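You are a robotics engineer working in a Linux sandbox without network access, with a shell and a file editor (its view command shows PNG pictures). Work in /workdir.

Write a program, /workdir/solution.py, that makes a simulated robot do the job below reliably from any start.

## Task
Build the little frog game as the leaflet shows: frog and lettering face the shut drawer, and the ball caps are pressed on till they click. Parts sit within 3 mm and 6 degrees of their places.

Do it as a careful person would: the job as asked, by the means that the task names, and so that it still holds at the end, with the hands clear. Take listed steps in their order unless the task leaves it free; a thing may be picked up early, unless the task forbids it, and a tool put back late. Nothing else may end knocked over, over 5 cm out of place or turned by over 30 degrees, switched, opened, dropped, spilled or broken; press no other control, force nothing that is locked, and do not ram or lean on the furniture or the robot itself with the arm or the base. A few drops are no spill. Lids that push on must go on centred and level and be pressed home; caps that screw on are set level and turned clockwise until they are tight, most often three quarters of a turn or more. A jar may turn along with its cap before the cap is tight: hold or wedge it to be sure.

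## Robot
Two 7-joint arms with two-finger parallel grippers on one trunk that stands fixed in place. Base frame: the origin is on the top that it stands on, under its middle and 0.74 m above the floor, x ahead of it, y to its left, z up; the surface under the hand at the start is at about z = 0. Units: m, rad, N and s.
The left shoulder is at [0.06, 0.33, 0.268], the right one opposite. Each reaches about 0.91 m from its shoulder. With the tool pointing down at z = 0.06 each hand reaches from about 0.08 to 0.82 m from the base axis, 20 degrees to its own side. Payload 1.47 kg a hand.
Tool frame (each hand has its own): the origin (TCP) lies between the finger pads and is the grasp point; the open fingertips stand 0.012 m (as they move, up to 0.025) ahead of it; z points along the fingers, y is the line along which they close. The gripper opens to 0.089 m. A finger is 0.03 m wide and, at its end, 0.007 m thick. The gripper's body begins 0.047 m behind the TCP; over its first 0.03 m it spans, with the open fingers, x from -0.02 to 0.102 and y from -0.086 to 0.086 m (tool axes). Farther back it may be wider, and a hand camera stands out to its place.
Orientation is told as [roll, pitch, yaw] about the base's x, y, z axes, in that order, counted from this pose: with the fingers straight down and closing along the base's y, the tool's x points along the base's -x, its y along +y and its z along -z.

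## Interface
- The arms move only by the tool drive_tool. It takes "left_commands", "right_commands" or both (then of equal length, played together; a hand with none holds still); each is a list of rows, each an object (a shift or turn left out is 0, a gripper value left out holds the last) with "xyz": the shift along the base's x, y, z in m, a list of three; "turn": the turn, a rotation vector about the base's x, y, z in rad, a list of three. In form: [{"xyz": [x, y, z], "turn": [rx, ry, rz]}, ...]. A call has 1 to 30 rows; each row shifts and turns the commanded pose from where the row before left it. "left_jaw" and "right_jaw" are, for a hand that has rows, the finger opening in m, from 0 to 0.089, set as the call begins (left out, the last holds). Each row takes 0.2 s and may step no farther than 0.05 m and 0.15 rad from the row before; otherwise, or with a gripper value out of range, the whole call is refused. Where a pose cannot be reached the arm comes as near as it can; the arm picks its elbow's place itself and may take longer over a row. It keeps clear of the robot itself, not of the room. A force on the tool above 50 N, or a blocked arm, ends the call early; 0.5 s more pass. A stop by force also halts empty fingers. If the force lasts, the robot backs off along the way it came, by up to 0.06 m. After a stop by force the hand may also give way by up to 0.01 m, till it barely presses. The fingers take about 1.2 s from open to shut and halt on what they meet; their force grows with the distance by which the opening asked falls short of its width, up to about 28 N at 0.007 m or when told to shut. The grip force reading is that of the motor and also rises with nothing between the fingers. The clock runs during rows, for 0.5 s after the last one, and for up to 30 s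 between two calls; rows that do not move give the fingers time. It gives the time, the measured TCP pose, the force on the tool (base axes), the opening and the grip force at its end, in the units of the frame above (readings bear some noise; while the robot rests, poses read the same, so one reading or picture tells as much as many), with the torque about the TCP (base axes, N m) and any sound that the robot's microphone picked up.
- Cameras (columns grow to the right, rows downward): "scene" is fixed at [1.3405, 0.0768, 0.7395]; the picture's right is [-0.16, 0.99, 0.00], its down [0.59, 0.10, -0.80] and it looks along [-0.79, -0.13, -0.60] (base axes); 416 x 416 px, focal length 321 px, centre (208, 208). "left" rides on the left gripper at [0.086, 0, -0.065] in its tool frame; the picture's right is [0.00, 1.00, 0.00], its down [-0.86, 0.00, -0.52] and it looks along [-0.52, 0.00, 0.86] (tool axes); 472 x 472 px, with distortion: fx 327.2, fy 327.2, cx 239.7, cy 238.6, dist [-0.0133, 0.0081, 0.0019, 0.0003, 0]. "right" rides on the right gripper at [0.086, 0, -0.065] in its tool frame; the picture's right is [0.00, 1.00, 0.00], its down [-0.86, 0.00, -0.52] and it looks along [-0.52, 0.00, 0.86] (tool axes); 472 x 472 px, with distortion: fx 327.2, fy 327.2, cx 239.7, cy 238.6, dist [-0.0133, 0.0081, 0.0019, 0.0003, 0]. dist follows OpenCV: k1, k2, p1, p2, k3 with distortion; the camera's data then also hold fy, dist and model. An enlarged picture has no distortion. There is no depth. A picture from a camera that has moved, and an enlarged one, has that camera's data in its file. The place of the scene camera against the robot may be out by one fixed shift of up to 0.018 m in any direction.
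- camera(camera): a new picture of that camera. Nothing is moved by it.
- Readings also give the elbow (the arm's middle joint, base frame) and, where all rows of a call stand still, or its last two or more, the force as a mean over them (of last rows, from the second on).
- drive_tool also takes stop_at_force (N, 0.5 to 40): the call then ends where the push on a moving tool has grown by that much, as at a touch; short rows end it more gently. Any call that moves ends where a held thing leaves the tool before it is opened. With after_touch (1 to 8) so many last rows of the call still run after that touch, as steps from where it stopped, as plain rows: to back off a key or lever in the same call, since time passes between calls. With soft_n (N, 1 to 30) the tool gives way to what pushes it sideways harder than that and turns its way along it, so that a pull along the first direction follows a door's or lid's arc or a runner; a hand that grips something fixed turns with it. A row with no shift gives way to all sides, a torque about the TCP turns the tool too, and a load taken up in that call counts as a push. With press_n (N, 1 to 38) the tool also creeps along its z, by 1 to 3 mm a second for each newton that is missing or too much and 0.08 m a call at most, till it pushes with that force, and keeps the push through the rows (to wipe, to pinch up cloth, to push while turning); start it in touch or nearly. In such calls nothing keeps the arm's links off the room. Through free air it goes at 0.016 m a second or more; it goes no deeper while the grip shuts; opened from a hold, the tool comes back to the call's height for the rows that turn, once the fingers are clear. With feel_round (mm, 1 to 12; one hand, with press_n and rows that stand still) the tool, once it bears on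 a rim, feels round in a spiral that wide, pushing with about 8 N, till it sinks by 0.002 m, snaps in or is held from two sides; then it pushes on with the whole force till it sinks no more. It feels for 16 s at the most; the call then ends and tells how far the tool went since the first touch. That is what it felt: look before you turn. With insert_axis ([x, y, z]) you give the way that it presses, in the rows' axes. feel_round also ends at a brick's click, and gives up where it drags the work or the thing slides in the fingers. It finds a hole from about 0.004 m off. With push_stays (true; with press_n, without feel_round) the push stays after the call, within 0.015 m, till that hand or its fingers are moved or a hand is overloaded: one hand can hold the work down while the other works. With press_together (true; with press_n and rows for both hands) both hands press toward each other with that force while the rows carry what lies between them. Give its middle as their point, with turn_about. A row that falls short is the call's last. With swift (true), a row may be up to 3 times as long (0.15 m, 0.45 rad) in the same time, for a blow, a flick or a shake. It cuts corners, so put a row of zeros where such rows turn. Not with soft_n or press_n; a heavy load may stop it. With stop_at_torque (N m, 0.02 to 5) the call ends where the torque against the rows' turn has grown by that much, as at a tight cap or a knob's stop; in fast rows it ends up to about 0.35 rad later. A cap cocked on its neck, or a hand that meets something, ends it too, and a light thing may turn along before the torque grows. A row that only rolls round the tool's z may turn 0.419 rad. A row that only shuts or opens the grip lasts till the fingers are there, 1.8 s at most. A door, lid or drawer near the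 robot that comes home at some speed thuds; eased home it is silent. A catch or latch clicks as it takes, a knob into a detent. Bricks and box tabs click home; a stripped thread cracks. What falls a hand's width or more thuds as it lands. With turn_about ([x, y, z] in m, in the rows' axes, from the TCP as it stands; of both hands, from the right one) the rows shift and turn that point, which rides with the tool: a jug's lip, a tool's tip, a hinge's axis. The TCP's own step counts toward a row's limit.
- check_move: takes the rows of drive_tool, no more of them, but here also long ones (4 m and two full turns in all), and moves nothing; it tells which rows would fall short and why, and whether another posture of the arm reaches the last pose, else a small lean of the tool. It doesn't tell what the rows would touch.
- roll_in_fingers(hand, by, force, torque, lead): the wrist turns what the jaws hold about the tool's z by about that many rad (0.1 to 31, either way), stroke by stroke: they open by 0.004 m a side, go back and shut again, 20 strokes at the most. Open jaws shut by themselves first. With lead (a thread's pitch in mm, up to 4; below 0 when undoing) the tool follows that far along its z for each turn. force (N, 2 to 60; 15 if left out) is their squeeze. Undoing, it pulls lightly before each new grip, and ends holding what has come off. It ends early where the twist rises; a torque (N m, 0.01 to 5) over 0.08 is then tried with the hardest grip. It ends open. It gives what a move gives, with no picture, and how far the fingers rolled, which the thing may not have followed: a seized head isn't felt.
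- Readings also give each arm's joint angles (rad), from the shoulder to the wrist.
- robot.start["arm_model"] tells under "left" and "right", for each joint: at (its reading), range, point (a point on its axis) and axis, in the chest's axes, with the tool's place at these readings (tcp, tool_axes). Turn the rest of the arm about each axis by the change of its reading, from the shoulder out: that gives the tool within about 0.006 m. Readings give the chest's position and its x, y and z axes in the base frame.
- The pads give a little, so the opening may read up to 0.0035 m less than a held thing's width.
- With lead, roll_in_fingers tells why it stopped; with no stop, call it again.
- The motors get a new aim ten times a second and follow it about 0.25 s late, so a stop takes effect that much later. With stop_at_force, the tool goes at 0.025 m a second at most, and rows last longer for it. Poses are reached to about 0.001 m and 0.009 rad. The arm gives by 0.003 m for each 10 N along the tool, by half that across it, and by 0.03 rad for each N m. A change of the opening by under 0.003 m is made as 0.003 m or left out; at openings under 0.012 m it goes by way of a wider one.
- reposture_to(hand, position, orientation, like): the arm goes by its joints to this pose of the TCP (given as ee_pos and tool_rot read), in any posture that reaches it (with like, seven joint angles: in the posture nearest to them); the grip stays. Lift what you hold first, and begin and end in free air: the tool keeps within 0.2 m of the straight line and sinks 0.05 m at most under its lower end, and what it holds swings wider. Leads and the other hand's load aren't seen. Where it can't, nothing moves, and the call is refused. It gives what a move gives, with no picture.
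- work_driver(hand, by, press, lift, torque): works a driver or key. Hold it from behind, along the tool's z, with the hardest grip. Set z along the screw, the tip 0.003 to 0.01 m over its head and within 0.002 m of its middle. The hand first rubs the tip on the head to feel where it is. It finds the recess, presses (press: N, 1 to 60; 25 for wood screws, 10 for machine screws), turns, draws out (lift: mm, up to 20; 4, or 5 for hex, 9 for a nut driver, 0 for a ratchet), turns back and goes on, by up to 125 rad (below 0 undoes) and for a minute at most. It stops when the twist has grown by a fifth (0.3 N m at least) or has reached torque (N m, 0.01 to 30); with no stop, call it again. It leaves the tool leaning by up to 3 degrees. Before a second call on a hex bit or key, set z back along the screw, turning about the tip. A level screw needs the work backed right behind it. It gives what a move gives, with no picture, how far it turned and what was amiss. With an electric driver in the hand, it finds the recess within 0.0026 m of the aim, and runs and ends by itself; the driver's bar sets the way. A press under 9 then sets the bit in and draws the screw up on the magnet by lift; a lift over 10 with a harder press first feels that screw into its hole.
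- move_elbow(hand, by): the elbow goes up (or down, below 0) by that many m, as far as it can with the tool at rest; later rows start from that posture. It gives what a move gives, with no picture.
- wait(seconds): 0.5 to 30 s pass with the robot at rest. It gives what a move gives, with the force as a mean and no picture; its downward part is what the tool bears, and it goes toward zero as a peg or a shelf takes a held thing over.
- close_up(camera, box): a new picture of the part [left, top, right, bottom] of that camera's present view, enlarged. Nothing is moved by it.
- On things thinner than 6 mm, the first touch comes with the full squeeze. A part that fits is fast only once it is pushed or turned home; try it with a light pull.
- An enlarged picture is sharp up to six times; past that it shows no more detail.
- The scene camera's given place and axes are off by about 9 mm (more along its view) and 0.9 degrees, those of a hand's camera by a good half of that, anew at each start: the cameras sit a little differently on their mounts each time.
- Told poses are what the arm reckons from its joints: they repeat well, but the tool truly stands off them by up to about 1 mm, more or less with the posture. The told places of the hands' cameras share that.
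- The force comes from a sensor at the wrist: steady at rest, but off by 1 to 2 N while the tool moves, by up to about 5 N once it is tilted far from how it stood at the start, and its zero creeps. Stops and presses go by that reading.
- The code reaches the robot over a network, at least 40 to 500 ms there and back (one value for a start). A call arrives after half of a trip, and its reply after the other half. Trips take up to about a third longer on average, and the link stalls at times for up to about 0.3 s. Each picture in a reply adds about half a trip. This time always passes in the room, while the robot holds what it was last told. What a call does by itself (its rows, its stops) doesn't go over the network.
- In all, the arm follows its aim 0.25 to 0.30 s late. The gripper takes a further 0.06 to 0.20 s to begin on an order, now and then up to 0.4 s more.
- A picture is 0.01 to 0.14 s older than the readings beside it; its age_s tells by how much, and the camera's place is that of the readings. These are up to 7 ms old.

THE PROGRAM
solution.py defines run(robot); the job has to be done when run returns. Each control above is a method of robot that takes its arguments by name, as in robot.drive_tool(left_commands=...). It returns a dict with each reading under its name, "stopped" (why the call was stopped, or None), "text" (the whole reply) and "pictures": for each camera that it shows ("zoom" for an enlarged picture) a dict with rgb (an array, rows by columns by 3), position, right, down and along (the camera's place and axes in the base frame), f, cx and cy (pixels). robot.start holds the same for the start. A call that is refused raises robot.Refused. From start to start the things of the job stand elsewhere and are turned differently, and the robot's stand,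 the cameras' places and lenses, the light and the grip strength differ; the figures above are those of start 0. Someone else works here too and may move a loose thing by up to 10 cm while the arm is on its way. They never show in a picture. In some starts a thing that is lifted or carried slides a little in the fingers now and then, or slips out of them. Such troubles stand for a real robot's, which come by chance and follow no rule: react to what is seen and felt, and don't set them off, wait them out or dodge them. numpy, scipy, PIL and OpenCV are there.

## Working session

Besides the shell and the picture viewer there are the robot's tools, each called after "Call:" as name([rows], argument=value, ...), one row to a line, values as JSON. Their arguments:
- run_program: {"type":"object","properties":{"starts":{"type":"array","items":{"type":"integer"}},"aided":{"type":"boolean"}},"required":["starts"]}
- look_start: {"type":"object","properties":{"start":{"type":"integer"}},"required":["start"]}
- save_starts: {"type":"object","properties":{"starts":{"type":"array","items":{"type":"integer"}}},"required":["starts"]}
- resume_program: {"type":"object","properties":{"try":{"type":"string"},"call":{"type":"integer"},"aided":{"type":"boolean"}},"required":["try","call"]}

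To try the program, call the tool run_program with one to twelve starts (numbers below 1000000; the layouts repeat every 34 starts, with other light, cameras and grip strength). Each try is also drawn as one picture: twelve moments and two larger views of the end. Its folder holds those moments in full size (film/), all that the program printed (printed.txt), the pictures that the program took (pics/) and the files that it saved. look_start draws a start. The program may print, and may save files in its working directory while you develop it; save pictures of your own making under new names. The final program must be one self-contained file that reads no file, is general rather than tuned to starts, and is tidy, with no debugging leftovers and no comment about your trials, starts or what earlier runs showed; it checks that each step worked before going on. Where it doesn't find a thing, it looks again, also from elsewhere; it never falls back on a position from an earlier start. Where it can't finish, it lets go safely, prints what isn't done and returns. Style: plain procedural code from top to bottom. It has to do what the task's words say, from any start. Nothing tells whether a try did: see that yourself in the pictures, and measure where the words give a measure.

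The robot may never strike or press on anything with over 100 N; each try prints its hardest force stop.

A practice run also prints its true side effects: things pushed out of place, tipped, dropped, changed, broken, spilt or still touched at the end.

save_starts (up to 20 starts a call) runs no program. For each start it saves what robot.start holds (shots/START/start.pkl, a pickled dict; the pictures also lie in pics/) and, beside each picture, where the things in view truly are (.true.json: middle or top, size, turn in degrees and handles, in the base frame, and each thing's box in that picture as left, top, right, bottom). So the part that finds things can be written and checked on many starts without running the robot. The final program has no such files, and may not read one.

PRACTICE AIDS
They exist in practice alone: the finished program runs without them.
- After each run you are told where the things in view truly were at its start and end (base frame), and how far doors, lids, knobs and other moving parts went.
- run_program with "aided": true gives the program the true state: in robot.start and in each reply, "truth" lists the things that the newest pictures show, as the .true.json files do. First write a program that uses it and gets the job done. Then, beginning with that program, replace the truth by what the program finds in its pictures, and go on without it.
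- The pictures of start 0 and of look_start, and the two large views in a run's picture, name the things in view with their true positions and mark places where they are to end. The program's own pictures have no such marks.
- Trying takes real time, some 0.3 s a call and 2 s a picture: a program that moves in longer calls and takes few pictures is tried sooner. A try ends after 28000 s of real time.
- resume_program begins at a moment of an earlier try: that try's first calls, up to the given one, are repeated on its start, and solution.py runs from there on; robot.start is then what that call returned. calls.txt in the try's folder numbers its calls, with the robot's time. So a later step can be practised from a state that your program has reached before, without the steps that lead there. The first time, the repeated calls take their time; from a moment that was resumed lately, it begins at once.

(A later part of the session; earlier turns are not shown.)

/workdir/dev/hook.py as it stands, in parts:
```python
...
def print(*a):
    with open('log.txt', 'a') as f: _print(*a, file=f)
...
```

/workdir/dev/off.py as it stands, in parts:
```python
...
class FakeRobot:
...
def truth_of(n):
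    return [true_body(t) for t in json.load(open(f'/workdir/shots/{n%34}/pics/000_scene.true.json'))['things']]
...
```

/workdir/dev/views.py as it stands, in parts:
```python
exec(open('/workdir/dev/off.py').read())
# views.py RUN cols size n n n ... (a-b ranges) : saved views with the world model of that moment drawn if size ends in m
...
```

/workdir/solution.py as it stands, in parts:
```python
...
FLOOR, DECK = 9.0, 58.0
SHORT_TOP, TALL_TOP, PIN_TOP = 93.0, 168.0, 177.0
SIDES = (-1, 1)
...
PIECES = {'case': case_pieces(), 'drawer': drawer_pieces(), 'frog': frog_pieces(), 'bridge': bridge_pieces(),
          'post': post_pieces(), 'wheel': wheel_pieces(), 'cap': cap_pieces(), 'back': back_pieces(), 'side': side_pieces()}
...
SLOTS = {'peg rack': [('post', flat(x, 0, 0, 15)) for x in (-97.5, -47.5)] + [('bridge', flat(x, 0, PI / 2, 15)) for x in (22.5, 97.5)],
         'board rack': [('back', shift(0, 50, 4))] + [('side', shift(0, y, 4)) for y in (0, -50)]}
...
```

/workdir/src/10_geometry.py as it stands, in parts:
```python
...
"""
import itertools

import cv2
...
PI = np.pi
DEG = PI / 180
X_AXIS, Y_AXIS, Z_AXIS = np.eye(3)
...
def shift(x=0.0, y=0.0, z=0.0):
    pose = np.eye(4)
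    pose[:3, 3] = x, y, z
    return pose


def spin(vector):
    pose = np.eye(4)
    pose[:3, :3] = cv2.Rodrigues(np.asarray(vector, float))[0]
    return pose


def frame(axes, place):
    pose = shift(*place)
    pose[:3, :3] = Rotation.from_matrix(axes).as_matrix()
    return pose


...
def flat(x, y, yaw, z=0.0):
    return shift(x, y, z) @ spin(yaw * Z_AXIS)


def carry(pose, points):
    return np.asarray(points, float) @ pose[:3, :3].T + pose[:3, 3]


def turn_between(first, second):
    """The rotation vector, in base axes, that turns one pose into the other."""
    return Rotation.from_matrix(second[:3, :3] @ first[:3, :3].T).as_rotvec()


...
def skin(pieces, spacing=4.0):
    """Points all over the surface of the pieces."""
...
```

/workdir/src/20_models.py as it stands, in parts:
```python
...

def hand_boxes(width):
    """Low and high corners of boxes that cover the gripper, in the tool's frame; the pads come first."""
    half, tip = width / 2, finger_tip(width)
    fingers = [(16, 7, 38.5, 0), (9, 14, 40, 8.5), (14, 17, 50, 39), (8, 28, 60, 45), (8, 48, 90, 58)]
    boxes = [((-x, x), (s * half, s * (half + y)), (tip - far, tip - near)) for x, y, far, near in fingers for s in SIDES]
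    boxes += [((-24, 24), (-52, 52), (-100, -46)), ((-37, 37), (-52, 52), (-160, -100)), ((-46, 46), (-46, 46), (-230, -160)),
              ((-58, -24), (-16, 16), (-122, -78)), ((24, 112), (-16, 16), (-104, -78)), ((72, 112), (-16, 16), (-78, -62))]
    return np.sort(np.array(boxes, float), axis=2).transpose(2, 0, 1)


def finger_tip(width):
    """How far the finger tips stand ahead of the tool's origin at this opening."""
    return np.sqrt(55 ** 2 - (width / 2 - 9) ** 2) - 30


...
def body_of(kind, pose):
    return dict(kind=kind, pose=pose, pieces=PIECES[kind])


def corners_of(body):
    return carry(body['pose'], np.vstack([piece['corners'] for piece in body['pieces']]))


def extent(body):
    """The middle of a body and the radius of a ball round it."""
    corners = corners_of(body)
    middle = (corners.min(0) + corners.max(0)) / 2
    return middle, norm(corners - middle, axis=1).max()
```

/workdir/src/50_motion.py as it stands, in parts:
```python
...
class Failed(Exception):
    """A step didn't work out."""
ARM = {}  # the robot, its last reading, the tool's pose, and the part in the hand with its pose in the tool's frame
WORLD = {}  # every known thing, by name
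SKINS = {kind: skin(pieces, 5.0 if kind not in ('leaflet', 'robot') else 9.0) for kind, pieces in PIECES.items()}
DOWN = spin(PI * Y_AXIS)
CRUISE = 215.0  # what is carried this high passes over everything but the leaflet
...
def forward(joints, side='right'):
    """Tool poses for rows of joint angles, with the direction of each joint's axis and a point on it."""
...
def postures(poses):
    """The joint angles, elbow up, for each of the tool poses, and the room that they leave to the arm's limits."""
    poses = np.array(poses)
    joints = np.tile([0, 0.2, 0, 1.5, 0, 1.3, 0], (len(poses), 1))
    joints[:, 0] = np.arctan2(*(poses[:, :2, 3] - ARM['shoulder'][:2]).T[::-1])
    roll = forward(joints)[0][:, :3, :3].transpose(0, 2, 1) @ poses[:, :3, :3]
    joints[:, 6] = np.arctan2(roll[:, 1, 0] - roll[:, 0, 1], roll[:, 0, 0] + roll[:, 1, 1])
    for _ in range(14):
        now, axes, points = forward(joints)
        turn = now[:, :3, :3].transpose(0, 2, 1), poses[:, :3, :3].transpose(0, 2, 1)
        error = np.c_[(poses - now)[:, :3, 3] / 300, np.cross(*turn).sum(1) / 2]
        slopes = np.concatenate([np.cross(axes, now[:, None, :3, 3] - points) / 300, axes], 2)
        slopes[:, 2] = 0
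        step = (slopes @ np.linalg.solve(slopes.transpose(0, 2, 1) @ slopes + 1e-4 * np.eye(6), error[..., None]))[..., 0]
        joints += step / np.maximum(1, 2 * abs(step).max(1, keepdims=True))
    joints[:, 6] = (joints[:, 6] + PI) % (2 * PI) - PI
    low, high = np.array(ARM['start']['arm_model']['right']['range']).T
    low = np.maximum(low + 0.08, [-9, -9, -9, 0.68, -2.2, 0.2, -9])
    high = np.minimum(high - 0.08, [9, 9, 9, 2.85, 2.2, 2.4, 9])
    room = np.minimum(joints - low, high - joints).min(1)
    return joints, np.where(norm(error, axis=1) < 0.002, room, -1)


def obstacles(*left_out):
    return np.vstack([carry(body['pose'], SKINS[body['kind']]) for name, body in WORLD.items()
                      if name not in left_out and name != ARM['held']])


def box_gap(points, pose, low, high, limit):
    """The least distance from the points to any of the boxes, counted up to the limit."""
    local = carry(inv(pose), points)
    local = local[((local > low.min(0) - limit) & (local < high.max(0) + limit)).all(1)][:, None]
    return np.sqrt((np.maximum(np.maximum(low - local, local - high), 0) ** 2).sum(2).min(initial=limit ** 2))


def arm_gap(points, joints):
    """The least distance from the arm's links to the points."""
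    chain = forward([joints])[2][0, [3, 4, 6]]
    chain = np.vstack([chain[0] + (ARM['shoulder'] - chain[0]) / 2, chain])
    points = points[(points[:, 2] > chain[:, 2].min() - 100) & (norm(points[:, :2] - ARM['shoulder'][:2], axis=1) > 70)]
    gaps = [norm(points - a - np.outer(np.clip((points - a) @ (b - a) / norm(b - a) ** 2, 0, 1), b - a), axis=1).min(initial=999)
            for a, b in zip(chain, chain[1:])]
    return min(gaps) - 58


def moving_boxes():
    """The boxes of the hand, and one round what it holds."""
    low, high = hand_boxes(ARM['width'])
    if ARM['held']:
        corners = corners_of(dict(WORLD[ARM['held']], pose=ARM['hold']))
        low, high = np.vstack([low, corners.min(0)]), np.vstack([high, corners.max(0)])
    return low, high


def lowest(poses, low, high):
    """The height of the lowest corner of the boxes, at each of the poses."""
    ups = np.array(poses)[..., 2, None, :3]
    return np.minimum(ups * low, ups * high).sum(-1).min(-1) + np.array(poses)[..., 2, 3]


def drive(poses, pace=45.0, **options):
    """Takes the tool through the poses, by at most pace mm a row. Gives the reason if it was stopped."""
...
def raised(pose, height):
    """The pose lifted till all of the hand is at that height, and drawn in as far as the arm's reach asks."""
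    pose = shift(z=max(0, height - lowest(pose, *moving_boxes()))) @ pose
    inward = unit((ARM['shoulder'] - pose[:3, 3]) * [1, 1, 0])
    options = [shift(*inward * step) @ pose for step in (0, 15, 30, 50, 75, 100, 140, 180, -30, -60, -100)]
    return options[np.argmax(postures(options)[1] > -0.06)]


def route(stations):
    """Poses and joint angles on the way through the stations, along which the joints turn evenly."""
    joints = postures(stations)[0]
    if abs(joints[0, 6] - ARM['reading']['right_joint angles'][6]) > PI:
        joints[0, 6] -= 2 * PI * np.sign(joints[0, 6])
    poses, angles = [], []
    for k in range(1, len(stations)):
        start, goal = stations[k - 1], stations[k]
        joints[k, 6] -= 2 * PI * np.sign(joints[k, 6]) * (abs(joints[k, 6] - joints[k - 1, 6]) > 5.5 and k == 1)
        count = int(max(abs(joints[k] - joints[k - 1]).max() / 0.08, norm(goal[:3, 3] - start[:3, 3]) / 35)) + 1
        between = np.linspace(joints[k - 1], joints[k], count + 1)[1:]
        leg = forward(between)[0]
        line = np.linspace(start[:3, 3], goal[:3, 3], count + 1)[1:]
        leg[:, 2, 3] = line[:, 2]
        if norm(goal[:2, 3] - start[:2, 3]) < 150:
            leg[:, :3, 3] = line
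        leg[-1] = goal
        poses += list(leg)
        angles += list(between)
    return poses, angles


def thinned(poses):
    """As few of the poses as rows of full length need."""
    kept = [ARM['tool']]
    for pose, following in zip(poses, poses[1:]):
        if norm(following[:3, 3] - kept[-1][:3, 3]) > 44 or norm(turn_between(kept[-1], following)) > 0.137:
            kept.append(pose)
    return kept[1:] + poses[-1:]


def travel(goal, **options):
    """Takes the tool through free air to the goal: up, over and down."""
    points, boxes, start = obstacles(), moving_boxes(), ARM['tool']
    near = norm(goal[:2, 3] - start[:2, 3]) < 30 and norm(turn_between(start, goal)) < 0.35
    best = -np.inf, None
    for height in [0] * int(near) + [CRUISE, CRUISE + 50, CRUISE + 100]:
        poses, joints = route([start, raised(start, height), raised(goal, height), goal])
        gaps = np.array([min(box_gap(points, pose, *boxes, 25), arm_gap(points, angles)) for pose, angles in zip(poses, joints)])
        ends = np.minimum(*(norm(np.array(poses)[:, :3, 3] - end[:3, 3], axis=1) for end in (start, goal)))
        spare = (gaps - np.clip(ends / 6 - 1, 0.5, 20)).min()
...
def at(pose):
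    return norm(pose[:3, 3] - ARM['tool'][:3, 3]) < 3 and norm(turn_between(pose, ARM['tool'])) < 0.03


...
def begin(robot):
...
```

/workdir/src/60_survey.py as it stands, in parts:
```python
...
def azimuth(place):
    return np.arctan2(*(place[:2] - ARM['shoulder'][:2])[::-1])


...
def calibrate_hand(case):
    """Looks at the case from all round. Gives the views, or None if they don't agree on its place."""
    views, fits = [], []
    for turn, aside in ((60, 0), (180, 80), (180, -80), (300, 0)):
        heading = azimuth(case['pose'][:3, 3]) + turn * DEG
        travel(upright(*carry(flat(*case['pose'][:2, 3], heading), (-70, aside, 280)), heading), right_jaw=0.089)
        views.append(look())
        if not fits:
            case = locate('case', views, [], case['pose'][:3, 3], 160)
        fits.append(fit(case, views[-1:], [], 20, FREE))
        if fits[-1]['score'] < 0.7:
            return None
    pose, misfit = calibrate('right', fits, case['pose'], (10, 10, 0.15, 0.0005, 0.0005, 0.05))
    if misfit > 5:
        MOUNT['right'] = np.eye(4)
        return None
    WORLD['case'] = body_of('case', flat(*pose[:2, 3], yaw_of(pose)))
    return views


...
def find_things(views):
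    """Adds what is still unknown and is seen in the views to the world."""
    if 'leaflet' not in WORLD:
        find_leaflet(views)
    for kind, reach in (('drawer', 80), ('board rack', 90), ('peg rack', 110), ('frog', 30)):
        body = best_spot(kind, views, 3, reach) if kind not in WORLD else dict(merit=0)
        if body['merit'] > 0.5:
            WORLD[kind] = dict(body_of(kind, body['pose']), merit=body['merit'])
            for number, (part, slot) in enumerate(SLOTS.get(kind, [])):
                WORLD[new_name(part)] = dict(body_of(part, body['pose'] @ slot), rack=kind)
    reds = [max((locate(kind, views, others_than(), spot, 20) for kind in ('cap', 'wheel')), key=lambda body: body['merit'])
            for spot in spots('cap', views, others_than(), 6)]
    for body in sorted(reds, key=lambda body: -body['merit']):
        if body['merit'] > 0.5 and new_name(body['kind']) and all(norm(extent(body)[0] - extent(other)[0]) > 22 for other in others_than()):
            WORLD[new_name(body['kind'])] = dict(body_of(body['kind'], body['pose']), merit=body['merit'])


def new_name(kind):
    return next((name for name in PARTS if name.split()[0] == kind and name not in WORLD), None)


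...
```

View /tmp/a.png

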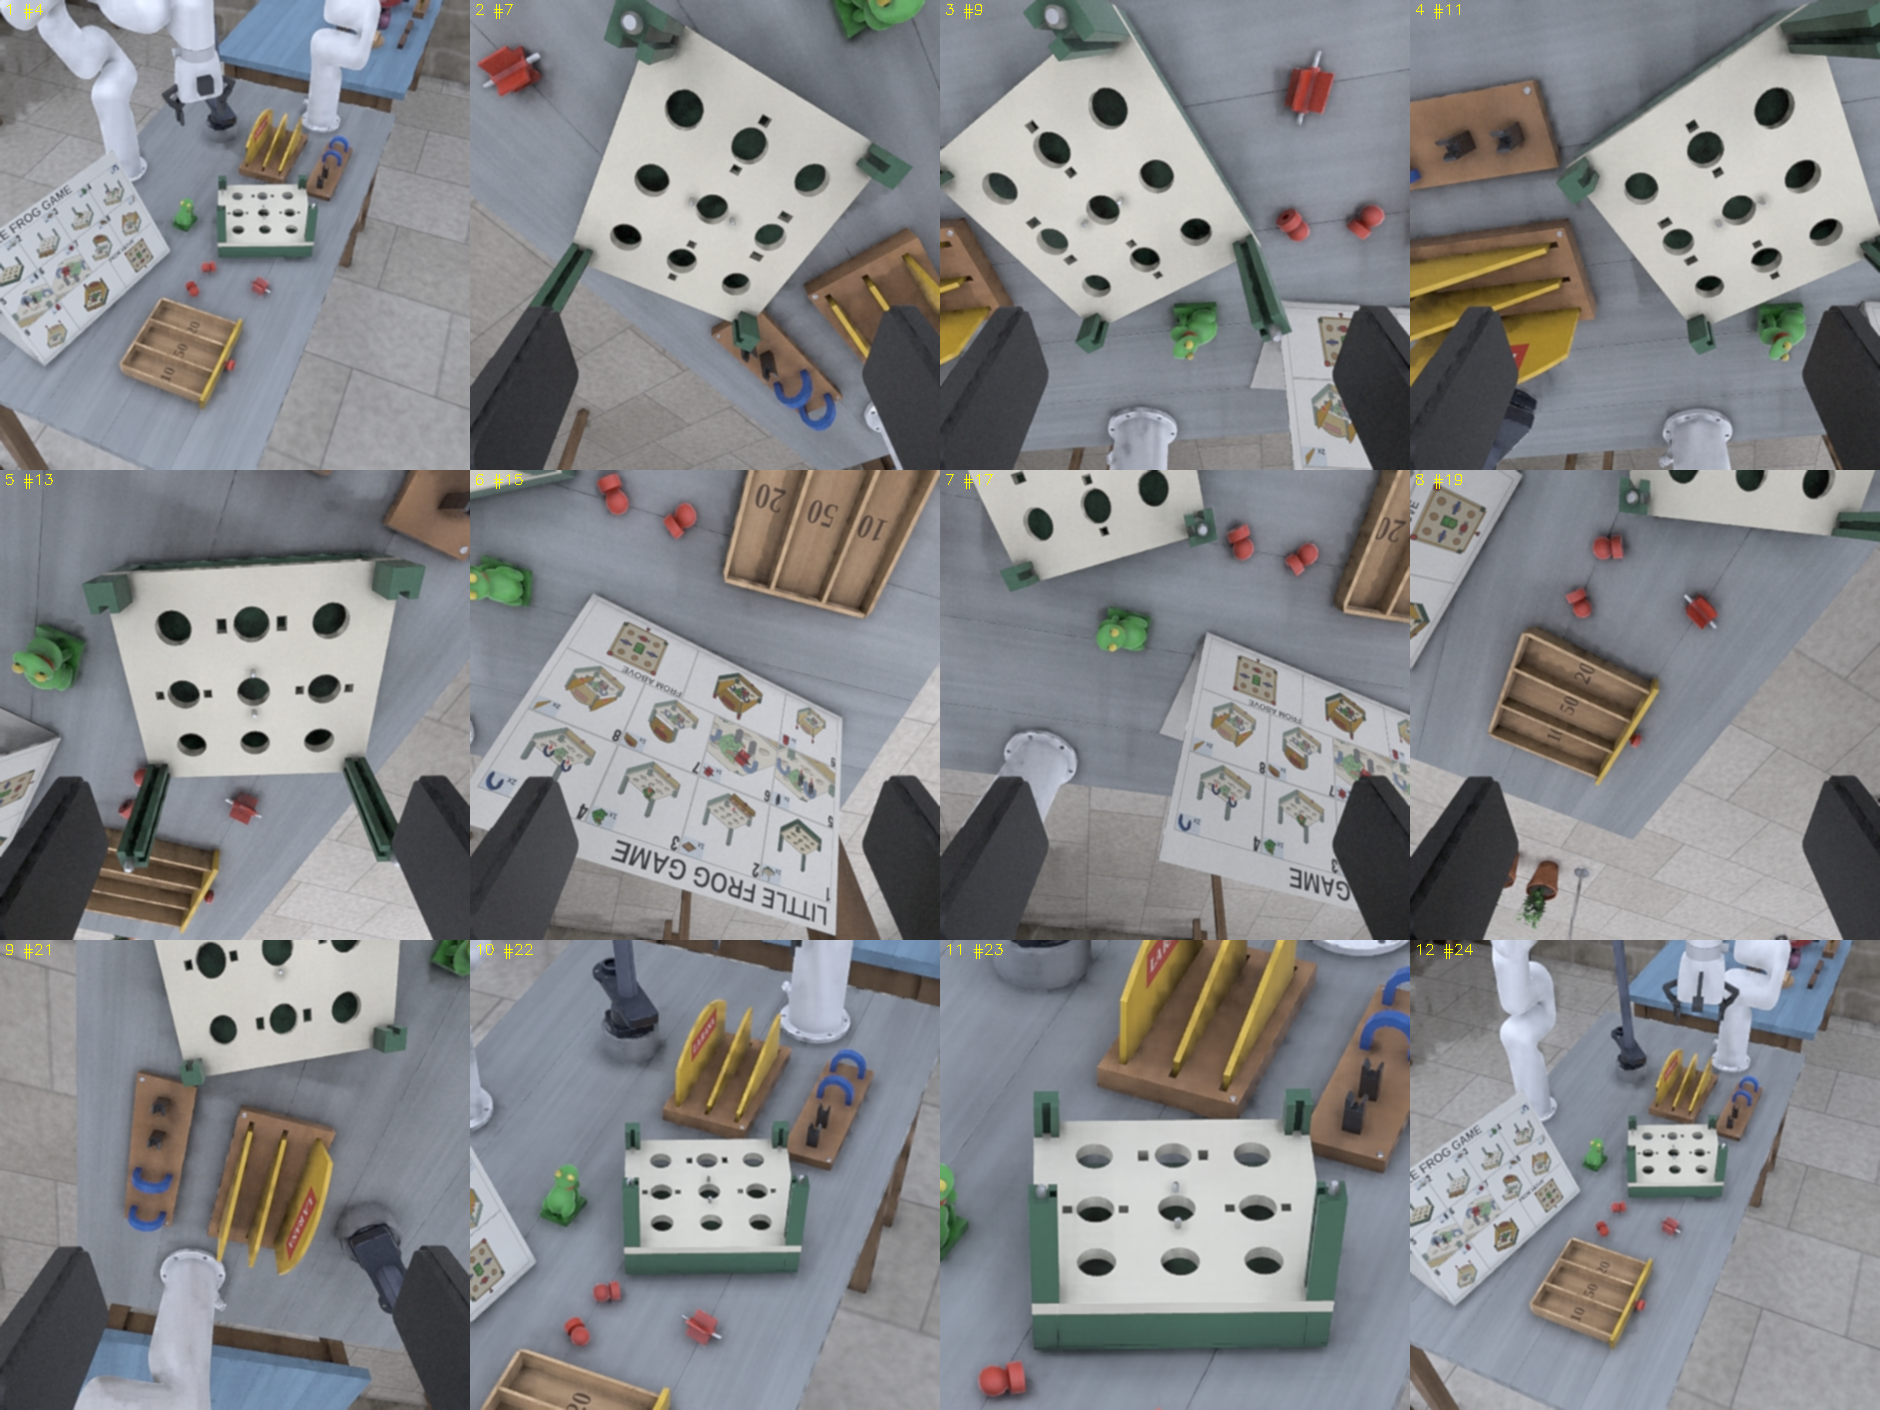

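```bash
cd /workdir; python - <<'E'
p='/workdir/src/50_motion.py';s=open(p).read()
s=s.replace("SKINS = {kind: skin(pieces, 5.0 if kind not in ('leaflet', 'robot') else 9.0) for kind, pieces in PIECES.items()}",
"SKINS = {kind: skin(pieces, np.clip(extent(body_of(kind, np.eye(4)))[1] / 35, 2.5, 8)) for kind, pieces in PIECES.items()}")
a=s.index('def route');b=s.index('def at(')
s=s[:a]+'''def route(stations):
    """For each leg between the stations, the poses and joint angles along which the joints turn evenly."""
    joints = postures(stations)[0]
    roll = ARM['reading']['right_joint angles'][6]
    for k in (0, 1):
        joints[k, 6] += 2 * PI * np.round((roll - joints[k, 6]) / (2 * PI))
    joints[-2, 6] += 2 * PI * np.round((joints[-1, 6] - joints[-2, 6]) / (2 * PI))
    legs = []
    for start, goal, first, last in zip(stations, stations[1:], joints, joints[1:]):
        count = int(max(abs(last - first).max() / 0.06, norm(goal[:3, 3] - start[:3, 3]) / 20)) + 1
        between = np.linspace(first, last, count + 1)[1:]
        poses, line = forward(between)[0], np.linspace(start[:3, 3], goal[:3, 3], count + 1)[1:]
        straight = slice(0 if norm(goal[:2, 3] - start[:2, 3]) < 190 else 2, 3)
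        poses[:, straight, 3] = line[:, straight]
        poses[-1] = goal
        legs.append((list(poses), list(between)))
    return legs


def thinned(poses):
    """As few of the poses as rows of full length need."""
    kept = [ARM['tool']]
    for pose, following in zip(poses, poses[1:]):
        if norm(following[:3, 3] - kept[-1][:3, 3]) > 44 or norm(turn_between(kept[-1], following)) > 0.137:
            kept.append(pose)
    return kept[1:] + poses[-1:]


def travel(goal, jaw=None):
    """Takes the tool through free air to the goal: up, over, and gently down."""
    points, boxes, start = obstacles(), moving_boxes(), ARM['tool']
    options = {} if jaw is None else dict(right_jaw=jaw / 1000)
    near = norm(goal[:2, 3] - start[:2, 3]) < 30 and norm(turn_between(start, goal)) < 0.35
    best = -np.inf, None
    for height in [0] * int(near) + [CRUISE, CRUISE + 50, CRUISE + 100]:
        legs = route([start, raised(start, height), raised(goal, height), goal])
        poses, joints = (sum((leg[k] for leg in legs), []) for k in (0, 1))
        gaps = np.array([min(box_gap(points, pose, *boxes, 20), arm_gap(points, angles)) for pose, angles in zip(poses, joints)])
        ends = np.minimum(*(norm(np.array(poses)[:, :3, 3] - end[:3, 3], axis=1) for end in (start, goal)))
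        spare = (gaps - np.clip(ends / 12 - 1, 0.5, 18)).min()
        if spare > best[0]:
            best = spare, legs
        if spare >= 0:
            break
    if best[0] < -15:
        raise Failed('there is no free way for the hand')
    (up, _), (over, _), (down, _) = best[1]
    stopped = None if at(over[-1]) and len(over) == 1 else drive(thinned(up + over), **options)
    for _ in range(2):
        if not stopped and not at(goal):
            stopped = drive(thinned(down), stop_at_force=10, **options)
            down = [goal]
    if stopped or not at(goal):
        raise Failed(f'the hand did not arrive ({stopped or "out of reach"})')


'''+s[b:]
open(p,'w').write(s)
p='/workdir/src/60_survey.py';s=open(p).read()
s=s.replace("heading), right_jaw=0.089)","heading), jaw=89)")
open(p,'w').write(s)
E
cat > src/70_grasps.py <<'E'


# ---------------------------------------------------------------- choosing grasps

# Where the fingers may pinch: the point, the closing axis, the width there, how far the tips go past the point, and a cost.
PINCHES = {
    'case': [((s * 109, 99, 148), axis, 22, (14,), 0) for s in SIDES for axis in (X_AXIS, Y_AXIS)],
    'drawer': ([((s * 34, y, 22), X_AXIS, 5, (11,), abs(y - 60) / 300) for s in SIDES for y in (30, 55, 85, 115, 145)]
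               + [((s * 95.5, 80, 22), X_AXIS, 5, (14,), 1.5) for s in SIDES] + [((0, 192.5, 22), Y_AXIS, 5, (14,), 2)]),
    'frog': [((0, 0, 6), X_AXIS, 46, (4, 2), 0)],
    'bridge': [((0, 0, 41), Y_AXIS, 12, (10, 6), 0)],
    'post': [((0, 0, 28), X_AXIS, 12, (8, 4), 0), ((0, 0, 28), Y_AXIS, 18, (8, 4), 0.2)],
    'wheel': [((0, 0, 0), Y_AXIS, 28.7, (13, 9, 5, 0), 0), ((0, 0, 0), X_AXIS, 62, (8, 5), 0.5)],
    'back': [((0, 0, 112), Y_AXIS, 6, (10,), 0)],
    'side': [((25, 0, 62), Y_AXIS, 6, (12,), 0)],
    'cap': [((0, 0, 18), Y_AXIS, 25, (11, 8, 5), 0), ((0, 0, 17.5), Z_AXIS, 35, (10, 7), 0.5)]}
STAND_OFF = 70.0  # how far from a part the hand stops for its last look


def grasps(kind, pose):
    """All the ways to hold a part that lies so: (cost, the tool's pose in the part's frame, width, pinch point)."""
    found = []
    for point, axis, width, bites, cost in PINCHES[kind]:
        start = frame(np.c_[np.roll(axis, -1), axis, np.roll(axis, 1)], point)
        for flip, pitch in itertools.product((0, PI), np.arange(0, 360, 15) * DEG):
            aim = start @ spin(pitch * Y_AXIS) @ spin(flip * Z_AXIS)
            tilt = np.arccos(np.clip(-(pose @ aim)[2, 2], -1, 1))
            for (rank, bite), aside in itertools.product(enumerate(bites), (0, -7, 7) if tilt > 0.2 else (0,)):
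                if tilt < 62 * DEG:
                    found.append((cost + tilt ** 2 + 0.15 * rank + abs(aside) / 70, aim @ shift(aside, 0, bite - finger_tip(width)), width, point))
    return found


def free_room(points, tools, joints, widths, enough):
    """The least gap that the hand and arm keep from the points, counted up to what is enough."""
    gap = enough
    for tool, angles, width in zip(tools, joints, widths):
        gap = min(gap, box_gap(points, tool, *hand_boxes(width), enough), arm_gap(points, angles))
        if gap < 1:
            break
    return gap


def pickable(name, pose, points):
    """The grasps with which the hand can come to a part that lies so and lift it, the cheapest first."""
    kind = WORLD[name]['kind']
    options = [each for each in grasps(kind, pose) if lowest(pose @ each[1], *hand_boxes(each[2])) > 1.2
               and box_gap(SKINS[kind], each[1], *(side[2:] for side in hand_boxes(each[2] + 4)), 3) > 1.5]
    if not options:
        return []
    tools = np.array([[pose @ each[1], pose @ each[1] @ shift(z=-STAND_OFF / 2), pose @ each[1] @ shift(z=-STAND_OFF),
                       shift(z=25) @ pose @ each[1]] for each in options])
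    joints, room = (each.reshape(len(options), 4, -1) for each in postures(tools.reshape(-1, 4, 4)))
    found = []
    for (cost, tool, width, point), path, angles, spare in zip(options, tools, joints, room.min((1, 2))):
        for play in (14, 8) if spare > 0 and np.ptp(angles[:, 6]) < 1 else ():
            gap = free_room(points, path, angles, [width + play] * 4, 10)
            if gap > 2:
                cost += (10 - gap) / 16 + (14 - play) / 20 + max(0, 0.2 - spare) * 2
                found.append(dict(cost=cost, hold=inv(tool), width=width, jaw=width + play, point=point))
                break
    return sorted(found, key=lambda grasp: grasp['cost'])


def best_pair(choices, ways, points):
    """The cheapest grasp and way down for which hand and arm have room. A way is (cost, the part's poses in turn)."""
    pairs = [(grasp['cost'] + cost + np.arccos(np.clip(-(poses[-1] @ inv(grasp['hold']))[2, 2], -1, 1)) ** 2, grasp, poses)
             for grasp in choices for cost, poses in ways if (poses[-1] @ inv(grasp['hold']))[2, 2] < 0.05]
    pairs.sort(key=lambda pair: pair[0])
    best = None
    for first in range(0, len(pairs), 60):
        batch = pairs[first:first + 60]
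        tools = [[pose @ inv(grasp['hold']) for pose in poses[::-1]] for _, grasp, poses in batch]
        tools = np.array([path + [path[0] @ shift(z=-25), path[0] @ shift(z=-55)] for path in tools])
        joints, room = (each.reshape(*tools.shape[:2], -1) for each in postures(tools.reshape(-1, 4, 4)))
        for (cost, grasp, poses), path, angles, spare in zip(batch, tools, joints, room.min((1, 2))):
            if best and cost > best['cost']:
                return best
            if spare > 0 and np.ptp(angles[:, 6]) < 1 and lowest(path[0], *hand_boxes(grasp['width'])) > 1.2:
                gap = free_room(points, path, angles, [grasp['width'] + 6] * len(path), 8)
                cost += (8 - gap) / 10 + max(0, 0.2 - spare) * 2
                if gap > 1.3 and (not best or cost < best['cost']):
                    best = dict(grasp, cost=cost, way=poses)
    return best


def seats(name):
    """The poses, in the case's frame, in which a part counts as put in."""
    kind, side = WORLD[name]['kind'], 1 if name.endswith('2') else -1
    return {'drawer': [shift(0, -110, FLOOR)],
            'frog': [shift(0, 2, DECK)],
            'bridge': [flat(side * 68, 2, yaw, DECK) for yaw in (0, PI)],
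            'post': [flat(side * 26, -64, yaw, DECK) for yaw in (0, PI)],
            'wheel': [flat(0, -64, yaw, DECK + 29.4) @ spin(roll * DEG * X_AXIS) for yaw in (0, PI) for roll in range(0, 360, 10)],
            'back': [shift(0, 99, DECK)],
            'side': [flat(side * 109, 0, PI / 2, DECK)],
            'cap': [flat(side * 110, 100, yaw * DEG, TALL_TOP) for yaw in range(0, 360, 15)]}[kind]


# How far over its seat a part first meets the case, and how far over it the hand lets go.
ENTRY = {'frog': 9, 'bridge': 10, 'post': 10, 'wheel': 13, 'back': TALL_TOP - DECK, 'side': TALL_TOP - DECK, 'cap': 9}
LET_GO = {'cap': 4}
HOVER = 12.0


def ways_in(name):
    kind, case = WORLD[name]['kind'], WORLD['case']['pose']
    heights = ENTRY[kind] + HOVER, (ENTRY[kind] + HOVER) / 2, LET_GO.get(kind, 0)
    return [(0, [case @ shift(z=height) @ seat for height in heights]) for seat in seats(name)]
E
cat > /tmp/t.py <<'E'
exec(open('/workdir/dev/off.py').read())
def world_from_truth(n):
    begin(FakeRobot(n))
    for b in truth_of(n):
        k=b['kind'];name=k if k in('case','leaflet') else new_name(k)
        if k=='cap': b['pose']=b['pose']@spin(PI*Z_AXIS) if b['pose'][2,0]<0 else b['pose']
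        if k in('cap','wheel','frog','drawer'): b['pose'][2,3]-=corners_of(b)[:,2].min()
        WORLD[name]=b
    WORLD['board rack']=body_of('board rack',WORLD['back']['pose']@inv(SLOTS['board rack'][0][1]))
    WORLD['peg rack']=body_of('peg rack',WORLD['post 1']['pose']@inv(SLOTS['peg rack'][0][1]))
for n in range(34):
    world_from_truth(n);o=[];t0=time.time()
    ch=pickable('drawer',WORLD['drawer']['pose'],obstacles('drawer'));o.append('drawer:%s'%('%.1f'%ch[0]['cost'] if ch else 'NOPICK'))
    WORLD['drawer']['pose']=WORLD['case']['pose']@seats('drawer')[0]
    for name in PARTS[1:]:
        P=obstacles(name);ch=pickable(name,WORLD[name]['pose'],P);b=best_pair(ch,ways_in(name),P)
        o.append('%s:%s'%(name.replace(' ',''),'%.1f'%b['cost'] if b else 'regrasp' if ch else 'NOPICK(r%.0f)'%norm(WORLD[name]['pose'][:2,3]-ARM['shoulder'][:2])))
        WORLD[name]['pose']=b['way'][-1] if b else WORLD['case']['pose']@seats(name)[0]
    print(n,'%.1fs'%(time.time()-t0),*o,flush=True)
E
sed -n '/^def world_from_truth/,/peg rack.\]=/p' /tmp/t.py >> dev/off.py; python /tmp/t.py
```

```text
0 27.1s drawer:0.0 frog:0.5 bridge1:0.0 bridge2:0.0 post1:0.0 post2:0.0 wheel:0.6 back:0.0 side1:0.1 side2:0.0 cap1:1.8 cap2:regrasp
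1 28.5s drawer:0.0 frog:NOPICK(r266) bridge1:0.0 bridge2:0.0 post1:0.0 post2:0.0 wheel:0.6 back:0.0 side1:0.0 side2:0.0 cap1:2.2 cap2:2.6
2 31.6s drawer:0.0 frog:0.5 bridge1:0.0 bridge2:0.0 post1:0.0 post2:0.0 wheel:0.6 back:0.0 side1:0.3 side2:0.0 cap1:2.7 cap2:2.4
3 30.0s drawer:0.1 frog:0.6 bridge1:0.0 bridge2:0.0 post1:0.0 post2:0.0 wheel:0.6 back:0.0 side1:0.0 side2:0.0 cap1:2.4 cap2:1.6
4 35.4s drawer:0.0 frog:0.5 bridge1:0.0 bridge2:0.0 post1:0.0 post2:0.0 wheel:0.6 back:0.0 side1:0.0 side2:0.0 cap1:2.7 cap2:1.6
5 27.0s drawer:0.0 frog:1.1 bridge1:0.0 bridge2:0.0 post1:0.0 post2:0.0 wheel:0.6 back:0.0 side1:0.0 side2:0.0 cap1:2.7 cap2:regrasp
6 26.6s drawer:0.0 frog:NOPICK(r659) bridge1:0.0 bridge2:0.0 post1:0.2 post2:0.0 wheel:1.0 back:0.0 side1:0.0 side2:0.0 cap1:1.6 cap2:regrasp
7 28.2s drawer:0.0 frog:0.5 bridge1:0.0 bridge2:0.0 post1:0.0 post2:0.0 wheel:0.6 back:0.0 side1:0.0 side2:0.0 cap1:1.6 cap2:1.9
8 36.2s drawer:0.0 frog:0.6 bridge1:0.0 bridge2:0.0 post1:0.0 post2:0.0 wheel:1.1 back:0.2 side1:0.0 side2:0.1 cap1:1.6 cap2:1.9
9 29.8s drawer:0.0 frog:0.5 bridge1:0.0 bridge2:0.0 post1:0.0 post2:0.0 wheel:0.6 back:0.0 side1:0.0 side2:0.0 cap1:2.7 cap2:2.8
10 25.1s drawer:0.0 frog:1.0 bridge1:0.0 bridge2:0.0 post1:0.0 post2:0.0 wheel:0.6 back:0.0 side1:0.0 side2:0.0 cap1:2.2 cap2:1.6
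11 31.6s drawer:0.0 frog:1.2 bridge1:0.0 bridge2:0.0 post1:0.0 post2:0.0 wheel:0.6 back:0.0 side1:0.0 side2:0.0 cap1:2.2 cap2:1.6
12 36.5s drawer:0.0 frog:0.5 bridge1:0.0 bridge2:0.0 post1:0.1 post2:0.1 wheel:1.2 back:0.0 side1:0.0 side2:0.0 cap1:2.8 cap2:1.6
13 32.5s drawer:0.0 frog:0.5 bridge1:0.0 bridge2:0.0 post1:0.0 post2:0.0 wheel:0.6 back:0.0 side1:0.2 side2:0.0 cap1:1.6 cap2:2.2
14 43.5s drawer:0.0 frog:0.5 bridge1:0.0 bridge2:0.0 post1:0.1 post2:0.1 wheel:1.1 back:0.0 side1:0.0 side2:0.0 cap1:2.3 cap2:2.3
15 32.3s drawer:0.0 frog:0.5 bridge1:0.0 bridge2:0.0 post1:0.0 post2:0.0 wheel:0.8 back:0.0 side1:0.0 side2:0.0 cap1:regrasp cap2:1.6
16 44.5s drawer:0.0 frog:0.9 bridge1:0.0 bridge2:0.0 post1:0.1 post2:0.1 wheel:1.2 back:0.8 side1:0.0 side2:0.0 cap1:1.6 cap2:2.2
Still running in the background as job /tmp/bash_jobs.1000/6f55ada323e8 (pid 3296).
```

```bash
kill -- -$(cat /tmp/bash_jobs.1000/6f55ada323e8/pid) 2>/dev/null; cd /workdir; python - <<'E'
p='/workdir/src/50_motion.py';s=open(p).read()
a=s.index('def obstacles');b=s.index('def moving_boxes')
s=s[:a]+'''def obstacles(*left_out):
    """Points on all things, the highest first."""
    points = np.vstack([carry(body['pose'], SKINS[body['kind']]) for name, body in WORLD.items()
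                        if name not in left_out and name != ARM['held']])
    return points[np.argsort(-points[:, 2])]


def above(points, height):
    return points[:bisect.bisect(points, -height, key=lambda point: -point[2])]


def box_gap(points, pose, low, high, limit):
    """The least distance from the points to any of the boxes, counted up to the limit."""
    local = (points - pose[:3, 3]) @ pose[:3, :3]
    for axis in (1, 0, 2):
        local = local[(local[:, axis] > low[:, axis].min() - limit) & (local[:, axis] < high[:, axis].max() + limit)]
    local = local[:, None]
    return np.sqrt((np.maximum(np.maximum(low - local, local - high), 0) ** 2).sum(2).min(initial=limit ** 2))


def arm_gap(points, chain):
    """The least distance from the arm's links to the points."""
    chain = np.vstack([(chain[0] + chain[3]) / 2, chain[[3, 4, 6]]])
    points = above(points, chain[:, 2].min() - 80)[::3]
    points = points[norm(points[:, :2] - ARM['shoulder'][:2], axis=1) > 70]
    gaps = [norm(points - a - np.outer(np.clip((points - a) @ (b - a) / norm(b - a) ** 2, 0, 1), b - a), axis=1).min(initial=999)
            for a, b in zip(chain, chain[1:])]
    return min(gaps) - 58


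def gap_at(points, pose, chain, boxes, limit):
    """The gap that the boxes at this pose and the arm keep from the points, counted up to the limit."""
    return min(box_gap(above(points, lowest(pose, *boxes) - limit), pose, *boxes, limit), arm_gap(points, chain))


'''+s[b:]
s=s.replace('''    """The joint angles, elbow up, for each of the tool poses, and the room that they leave to the arm's limits."""''','''    """For each of the tool poses: the joint angles with the elbow up, their room to the limits, and the joints' places."""''')
s=s.replace("room, -1)\n","room, -1), points\n")
s=s.replace('''    """For each leg between the stations, the poses and joint angles along which the joints turn evenly."""''','''    """For each leg between the stations, the poses along which the joints turn evenly, and the joints' places."""''')
s=s.replace('''        between = np.linspace(first, last, count + 1)[1:]
        poses, line = forward(between)[0], np.linspace(start[:3, 3], goal[:3, 3], count + 1)[1:]
''','''        poses, _, chains = forward(np.linspace(first, last, count + 1)[1:])
        line = np.linspace(start[:3, 3], goal[:3, 3], count + 1)[1:]
''').replace("list(between)))","list(chains)))")
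s=s.replace("poses, joints = (sum(","poses, chains = (sum(").replace("[min(box_gap(points, pose, *boxes, 20), arm_gap(points, angles)) for pose, angles in zip(poses, joints)]","[gap_at(points, pose, chain, boxes, 20) for pose, chain in zip(poses, chains)]")
open(p,'w').write(s)
p='/workdir/src/10_geometry.py';s=open(p).read()
s=s.replace("import itertools\n","import bisect\nimport functools\nimport itertools\n")
open(p,'w').write(s)
p='/workdir/src/20_models.py';s=open(p).read()
s=s.replace("def hand_boxes(width):","@functools.lru_cache(maxsize=64)\ndef hand_boxes(width):")
open(p,'w').write(s)
p='/workdir/src/70_grasps.py';s=open(p).read()
a=s.index('def free_room');b=s.index('def seats')
s=s[:a]+'''def arm_paths(paths):
    """For each list of tool poses: the poses, the joints' places, and the least room to the arm's limits."""
    paths = np.array(paths)
    joints, room, chains = (each.reshape(*paths.shape[:2], *each.shape[1:]) for each in postures(paths.reshape(-1, 4, 4)))
    return zip(paths, chains, np.where(np.ptp(joints[..., 6], axis=1) < 1.5, room.min(1), -1))


def free_room(points, path, chains, width, least, enough):
    """The gap that hand and arm keep from the points along a path, counted up to what is enough."""
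    gap = enough
    for pose, chain in zip(path, chains):
        if gap > least:
            gap = gap_at(points, pose, chain, hand_boxes(width), gap + 1e-3)
    return gap


def around(points, pose):
    """The points that a hand at this pose, or the arm, could come near."""
    return points[(norm(points[:, :2] - pose[:2, 3], axis=1) < 300) | (points[:, 2] > 100)]


def pickable(name, pose, points):
    """The grasps with which the hand can come to a part that lies so and lift it, the cheapest first."""
    kind, points = WORLD[name]['kind'], around(points, pose)
    options = [each for each in grasps(kind, pose) if lowest(pose @ each[1], *hand_boxes(each[2])) > 1.2
               and box_gap(SKINS[kind], each[1], *(side[2:] for side in hand_boxes(each[2] + 4)), 3) > 1.5]
    paths = [[pose @ tool @ shift(z=-back) for back in (0, STAND_OFF / 2, STAND_OFF)] + [shift(z=25) @ pose @ tool] for _, tool, _, _ in options]
    found = []
    for (cost, tool, width, point), (path, chains, room) in zip(options, arm_paths(paths) if paths else []):
        for play in (14, 8) if room > 0 else ():
            gap = free_room(points, path, chains, width + play, 2, 10)
            if gap > 2:
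                cost += (10 - gap) / 16 + (14 - play) / 20 + max(0, 0.2 - room) * 2
                found.append(dict(cost=cost, hold=inv(tool), width=width, jaw=width + play, point=point))
                break
    return sorted(found, key=lambda grasp: grasp['cost'])


def best_pair(choices, ways, points):
    """The cheapest grasp and way down for which hand and arm have room. A way is (cost, the part's poses in turn)."""
    ups = [[(poses[-1][2, :3] @ grasp['hold'][2, :3]) for _, poses in ways] for grasp in choices]
    pairs = [(grasp['cost'] + cost + np.arccos(min(1, -up)) ** 2, grasp, poses)
             for grasp, row in zip(choices, ups) for (cost, poses), up in zip(ways, row) if up < 0.05]
    pairs.sort(key=lambda pair: pair[0])
    best = None
    for first in range(0, min(len(pairs), 1200), 60):
        batch = pairs[first:first + 60]
        paths = [[pose @ inv(grasp['hold']) for pose in poses[::-1]] for _, grasp, poses in batch]
        paths = [path + [path[0] @ shift(z=-25), path[0] @ shift(z=-55)] for path in paths]
        for (cost, grasp, poses), (path, chains, room) in zip(batch, arm_paths(paths)):
            if best and cost > best['cost'] - 0.1:
                return best
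            if room > 0 and lowest(path[0], *hand_boxes(grasp['width'])) > 1.2:
                gap = free_room(points, path, chains, grasp['width'] + 6, 1.3, 8)
                cost += (8 - gap) / 10 + max(0, 0.2 - room) * 2
                if gap > 1.3 and (not best or cost < best['cost']):
                    best = dict(grasp, cost=cost, way=poses)
    return best


'''+s[b:]
s=s.replace("'frog': [((0, 0, 6), X_AXIS, 46, (4, 2), 0)],","'frog': [((0, 0, 6), X_AXIS, 46, (4, 2), 0), ((0, 4, 21), X_AXIS, 45, (8,), 0.8), ((0, -3, 22), Y_AXIS, 63, (12,), 1.5)],")
open(p,'w').write(s)
E
sed -i '/^def world_from_truth/,/peg rack.\]=/d' /tmp/t.py; timeout 500 python /tmp/t.py
```

```text
0 5.0s drawer:0.0 frog:0.5 bridge1:-0.0 bridge2:-0.0 post1:-0.0 post2:-0.0 wheel:0.6 back:-0.0 side1:0.1 side2:-0.0 cap1:1.9 cap2:regrasp
1 5.2s drawer:0.0 frog:3.0 bridge1:0.1 bridge2:-0.0 post1:-0.0 post2:-0.0 wheel:0.6 back:-0.0 side1:-0.0 side2:-0.0 cap1:2.2 cap2:2.6
2 6.0s drawer:0.0 frog:0.5 bridge1:0.0 bridge2:-0.0 post1:-0.0 post2:-0.0 wheel:0.6 back:-0.0 side1:0.3 side2:-0.0 cap1:2.7 cap2:2.4
3 5.8s drawer:0.1 frog:0.6 bridge1:-0.0 bridge2:-0.0 post1:-0.0 post2:-0.0 wheel:0.6 back:-0.0 side1:-0.0 side2:-0.0 cap1:2.4 cap2:1.6
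4 5.8s drawer:0.0 frog:0.5 bridge1:-0.0 bridge2:-0.0 post1:-0.0 post2:-0.0 wheel:0.6 back:-0.0 side1:-0.0 side2:-0.0 cap1:2.7 cap2:1.6
5 5.5s drawer:0.0 frog:1.1 bridge1:-0.0 bridge2:-0.0 post1:-0.0 post2:-0.0 wheel:0.6 back:-0.0 side1:-0.0 side2:-0.0 cap1:2.7 cap2:regrasp
6 5.5s drawer:0.0 frog:1.5 bridge1:-0.0 bridge2:-0.0 post1:0.2 post2:-0.0 wheel:1.0 back:-0.0 side1:-0.0 side2:-0.0 cap1:1.6 cap2:regrasp
7 5.3s drawer:0.0 frog:0.5 bridge1:-0.0 bridge2:-0.0 post1:-0.0 post2:-0.0 wheel:0.6 back:-0.0 side1:-0.0 side2:-0.0 cap1:1.6 cap2:1.9
8 5.8s drawer:0.0 frog:0.6 bridge1:-0.0 bridge2:-0.0 post1:-0.0 post2:-0.0 wheel:1.1 back:0.2 side1:-0.0 side2:0.1 cap1:1.6 cap2:1.9
9 5.7s drawer:0.0 frog:0.5 bridge1:-0.0 bridge2:-0.0 post1:-0.0 post2:-0.0 wheel:0.6 back:0.1 side1:-0.0 side2:-0.0 cap1:2.7 cap2:2.8
10 4.9s drawer:0.0 frog:1.0 bridge1:-0.0 bridge2:-0.0 post1:-0.0 post2:-0.0 wheel:0.6 back:-0.0 side1:-0.0 side2:-0.0 cap1:2.2 cap2:1.6
11 5.6s drawer:0.0 frog:1.2 bridge1:-0.0 bridge2:-0.0 post1:-0.0 post2:-0.0 wheel:0.6 back:-0.0 side1:-0.0 side2:-0.0 cap1:2.2 cap2:1.6
12 7.8s drawer:0.0 frog:0.5 bridge1:-0.0 bridge2:-0.0 post1:0.1 post2:0.1 wheel:1.2 back:-0.0 side1:-0.0 side2:-0.0 cap1:2.8 cap2:1.6
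13 5.5s drawer:0.0 frog:0.5 bridge1:-0.0 bridge2:-0.0 post1:-0.0 post2:-0.0 wheel:0.6 back:-0.0 side1:0.2 side2:-0.0 cap1:1.7 cap2:2.2
14 8.5s drawer:0.0 frog:0.5 bridge1:-0.0 bridge2:-0.0 post1:0.2 post2:0.2 wheel:1.1 back:-0.0 side1:0.1 side2:-0.0 cap1:2.3 cap2:2.3
15 6.0s drawer:0.0 frog:0.5 bridge1:-0.0 bridge2:-0.0 post1:-0.0 post2:-0.0 wheel:0.8 back:-0.0 side1:-0.0 side2:-0.0 cap1:regrasp cap2:1.6
16 8.8s drawer:0.0 frog:0.9 bridge1:-0.0 bridge2:-0.0 post1:0.1 post2:0.1 wheel:1.2 back:0.8 side1:-0.0 side2:-0.0 cap1:1.7 cap2:2.2
17 8.6s drawer:0.0 frog:1.5 bridge1:-0.0 bridge2:-0.0 post1:0.2 post2:0.0 wheel:0.9 back:0.8 side1:-0.0 side2:-0.0 cap1:2.2 cap2:1.7
18 6.0s drawer:0.0 frog:0.5 bridge1:-0.0 bridge2:-0.0 post1:-0.0 post2:-0.0 wheel:0.7 back:-0.0 side1:-0.0 side2:-0.0 cap1:2.4 cap2:2.3
19 5.6s drawer:0.1 frog:0.5 bridge1:0.0 bridge2:-0.0 post1:-0.0 post2:-0.0 wheel:0.6 back:-0.0 side1:0.2 side2:-0.0 cap1:2.2 cap2:2.3
20 6.0s drawer:0.0 frog:0.7 bridge1:-0.0 bridge2:-0.0 post1:0.1 post2:-0.0 wheel:0.6 back:0.1 side1:-0.0 side2:-0.0 cap1:2.2 cap2:2.2
21 5.9s drawer:0.0 frog:0.5 bridge1:-0.0 bridge2:-0.0 post1:-0.0 post2:-0.0 wheel:0.6 back:0.1 side1:-0.0 side2:-0.0 cap1:2.0 cap2:2.2
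22 4.7s drawer:0.0 frog:0.5 bridge1:-0.0 bridge2:0.1 post1:-0.0 post2:-0.0 wheel:0.6 back:-0.0 side1:-0.0 side2:0.3 cap1:1.9 cap2:1.6
23 4.8s drawer:0.0 frog:0.9 bridge1:-0.0 bridge2:-0.0 post1:-0.0 post2:-0.0 wheel:0.6 back:-0.0 side1:-0.0 side2:-0.0 cap1:1.7 cap2:regrasp
24 4.9s drawer:0.0 frog:0.5 bridge1:-0.0 bridge2:-0.0 post1:-0.0 post2:-0.0 wheel:NOPICK(r213) back:0.1 side1:-0.0 side2:-0.0 cap1:2.2 cap2:2.3
25 5.6s drawer:0.0 frog:1.5 bridge1:-0.0 bridge2:-0.0 post1:-0.0 post2:-0.0 wheel:0.6 back:0.1 side1:-0.0 side2:0.0 cap1:2.0 cap2:2.2
26 5.0s drawer:0.0 frog:0.5 bridge1:-0.0 bridge2:-0.0 post1:-0.0 post2:-0.0 wheel:0.6 back:-0.0 side1:-0.0 side2:-0.0 cap1:regrasp cap2:2.4
27 4.9s drawer:0.0 frog:0.9 bridge1:-0.0 bridge2:-0.0 post1:-0.0 post2:-0.0 wheel:0.6 back:-0.0 side1:-0.0 side2:-0.0 cap1:1.7 cap2:1.7
28 5.2s drawer:0.0 frog:0.8 bridge1:-0.0 bridge2:-0.0 post1:0.3 post2:-0.0 wheel:0.6 back:-0.0 side1:-0.0 side2:-0.0 cap1:1.7 cap2:1.6
29 4.8s drawer:0.0 frog:0.5 bridge1:-0.0 bridge2:-0.0 post1:-0.0 post2:-0.0 wheel:0.6 back:-0.0 side1:-0.0 side2:-0.0 cap1:1.7 cap2:2.0
30 5.8s drawer:0.0 frog:0.5 bridge1:-0.0 bridge2:-0.0 post1:-0.0 post2:-0.0 wheel:0.6 back:0.8 side1:-0.0 side2:-0.0 cap1:2.2 cap2:2.1
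31 5.4s drawer:0.0 frog:0.5 bridge1:-0.0 bridge2:-0.0 post1:-0.0 post2:-0.0 wheel:0.6 back:-0.0 side1:-0.0 side2:-0.0 cap1:2.5 cap2:1.7
32 5.2s drawer:0.0 frog:0.7 bridge1:-0.0 bridge2:-0.0 post1:-0.0 post2:-0.0 wheel:0.6 back:-0.0 side1:-0.0 side2:0.1 cap1:1.7 cap2:1.9
33 5.2s drawer:0.0 frog:0.9 bridge1:-0.0 bridge2:-0.0 post1:-0.0 post2:-0.0 wheel:1.1 back:-0.0 side1:-0.0 side2:-0.0 cap1:2.2 cap2:1.6
```

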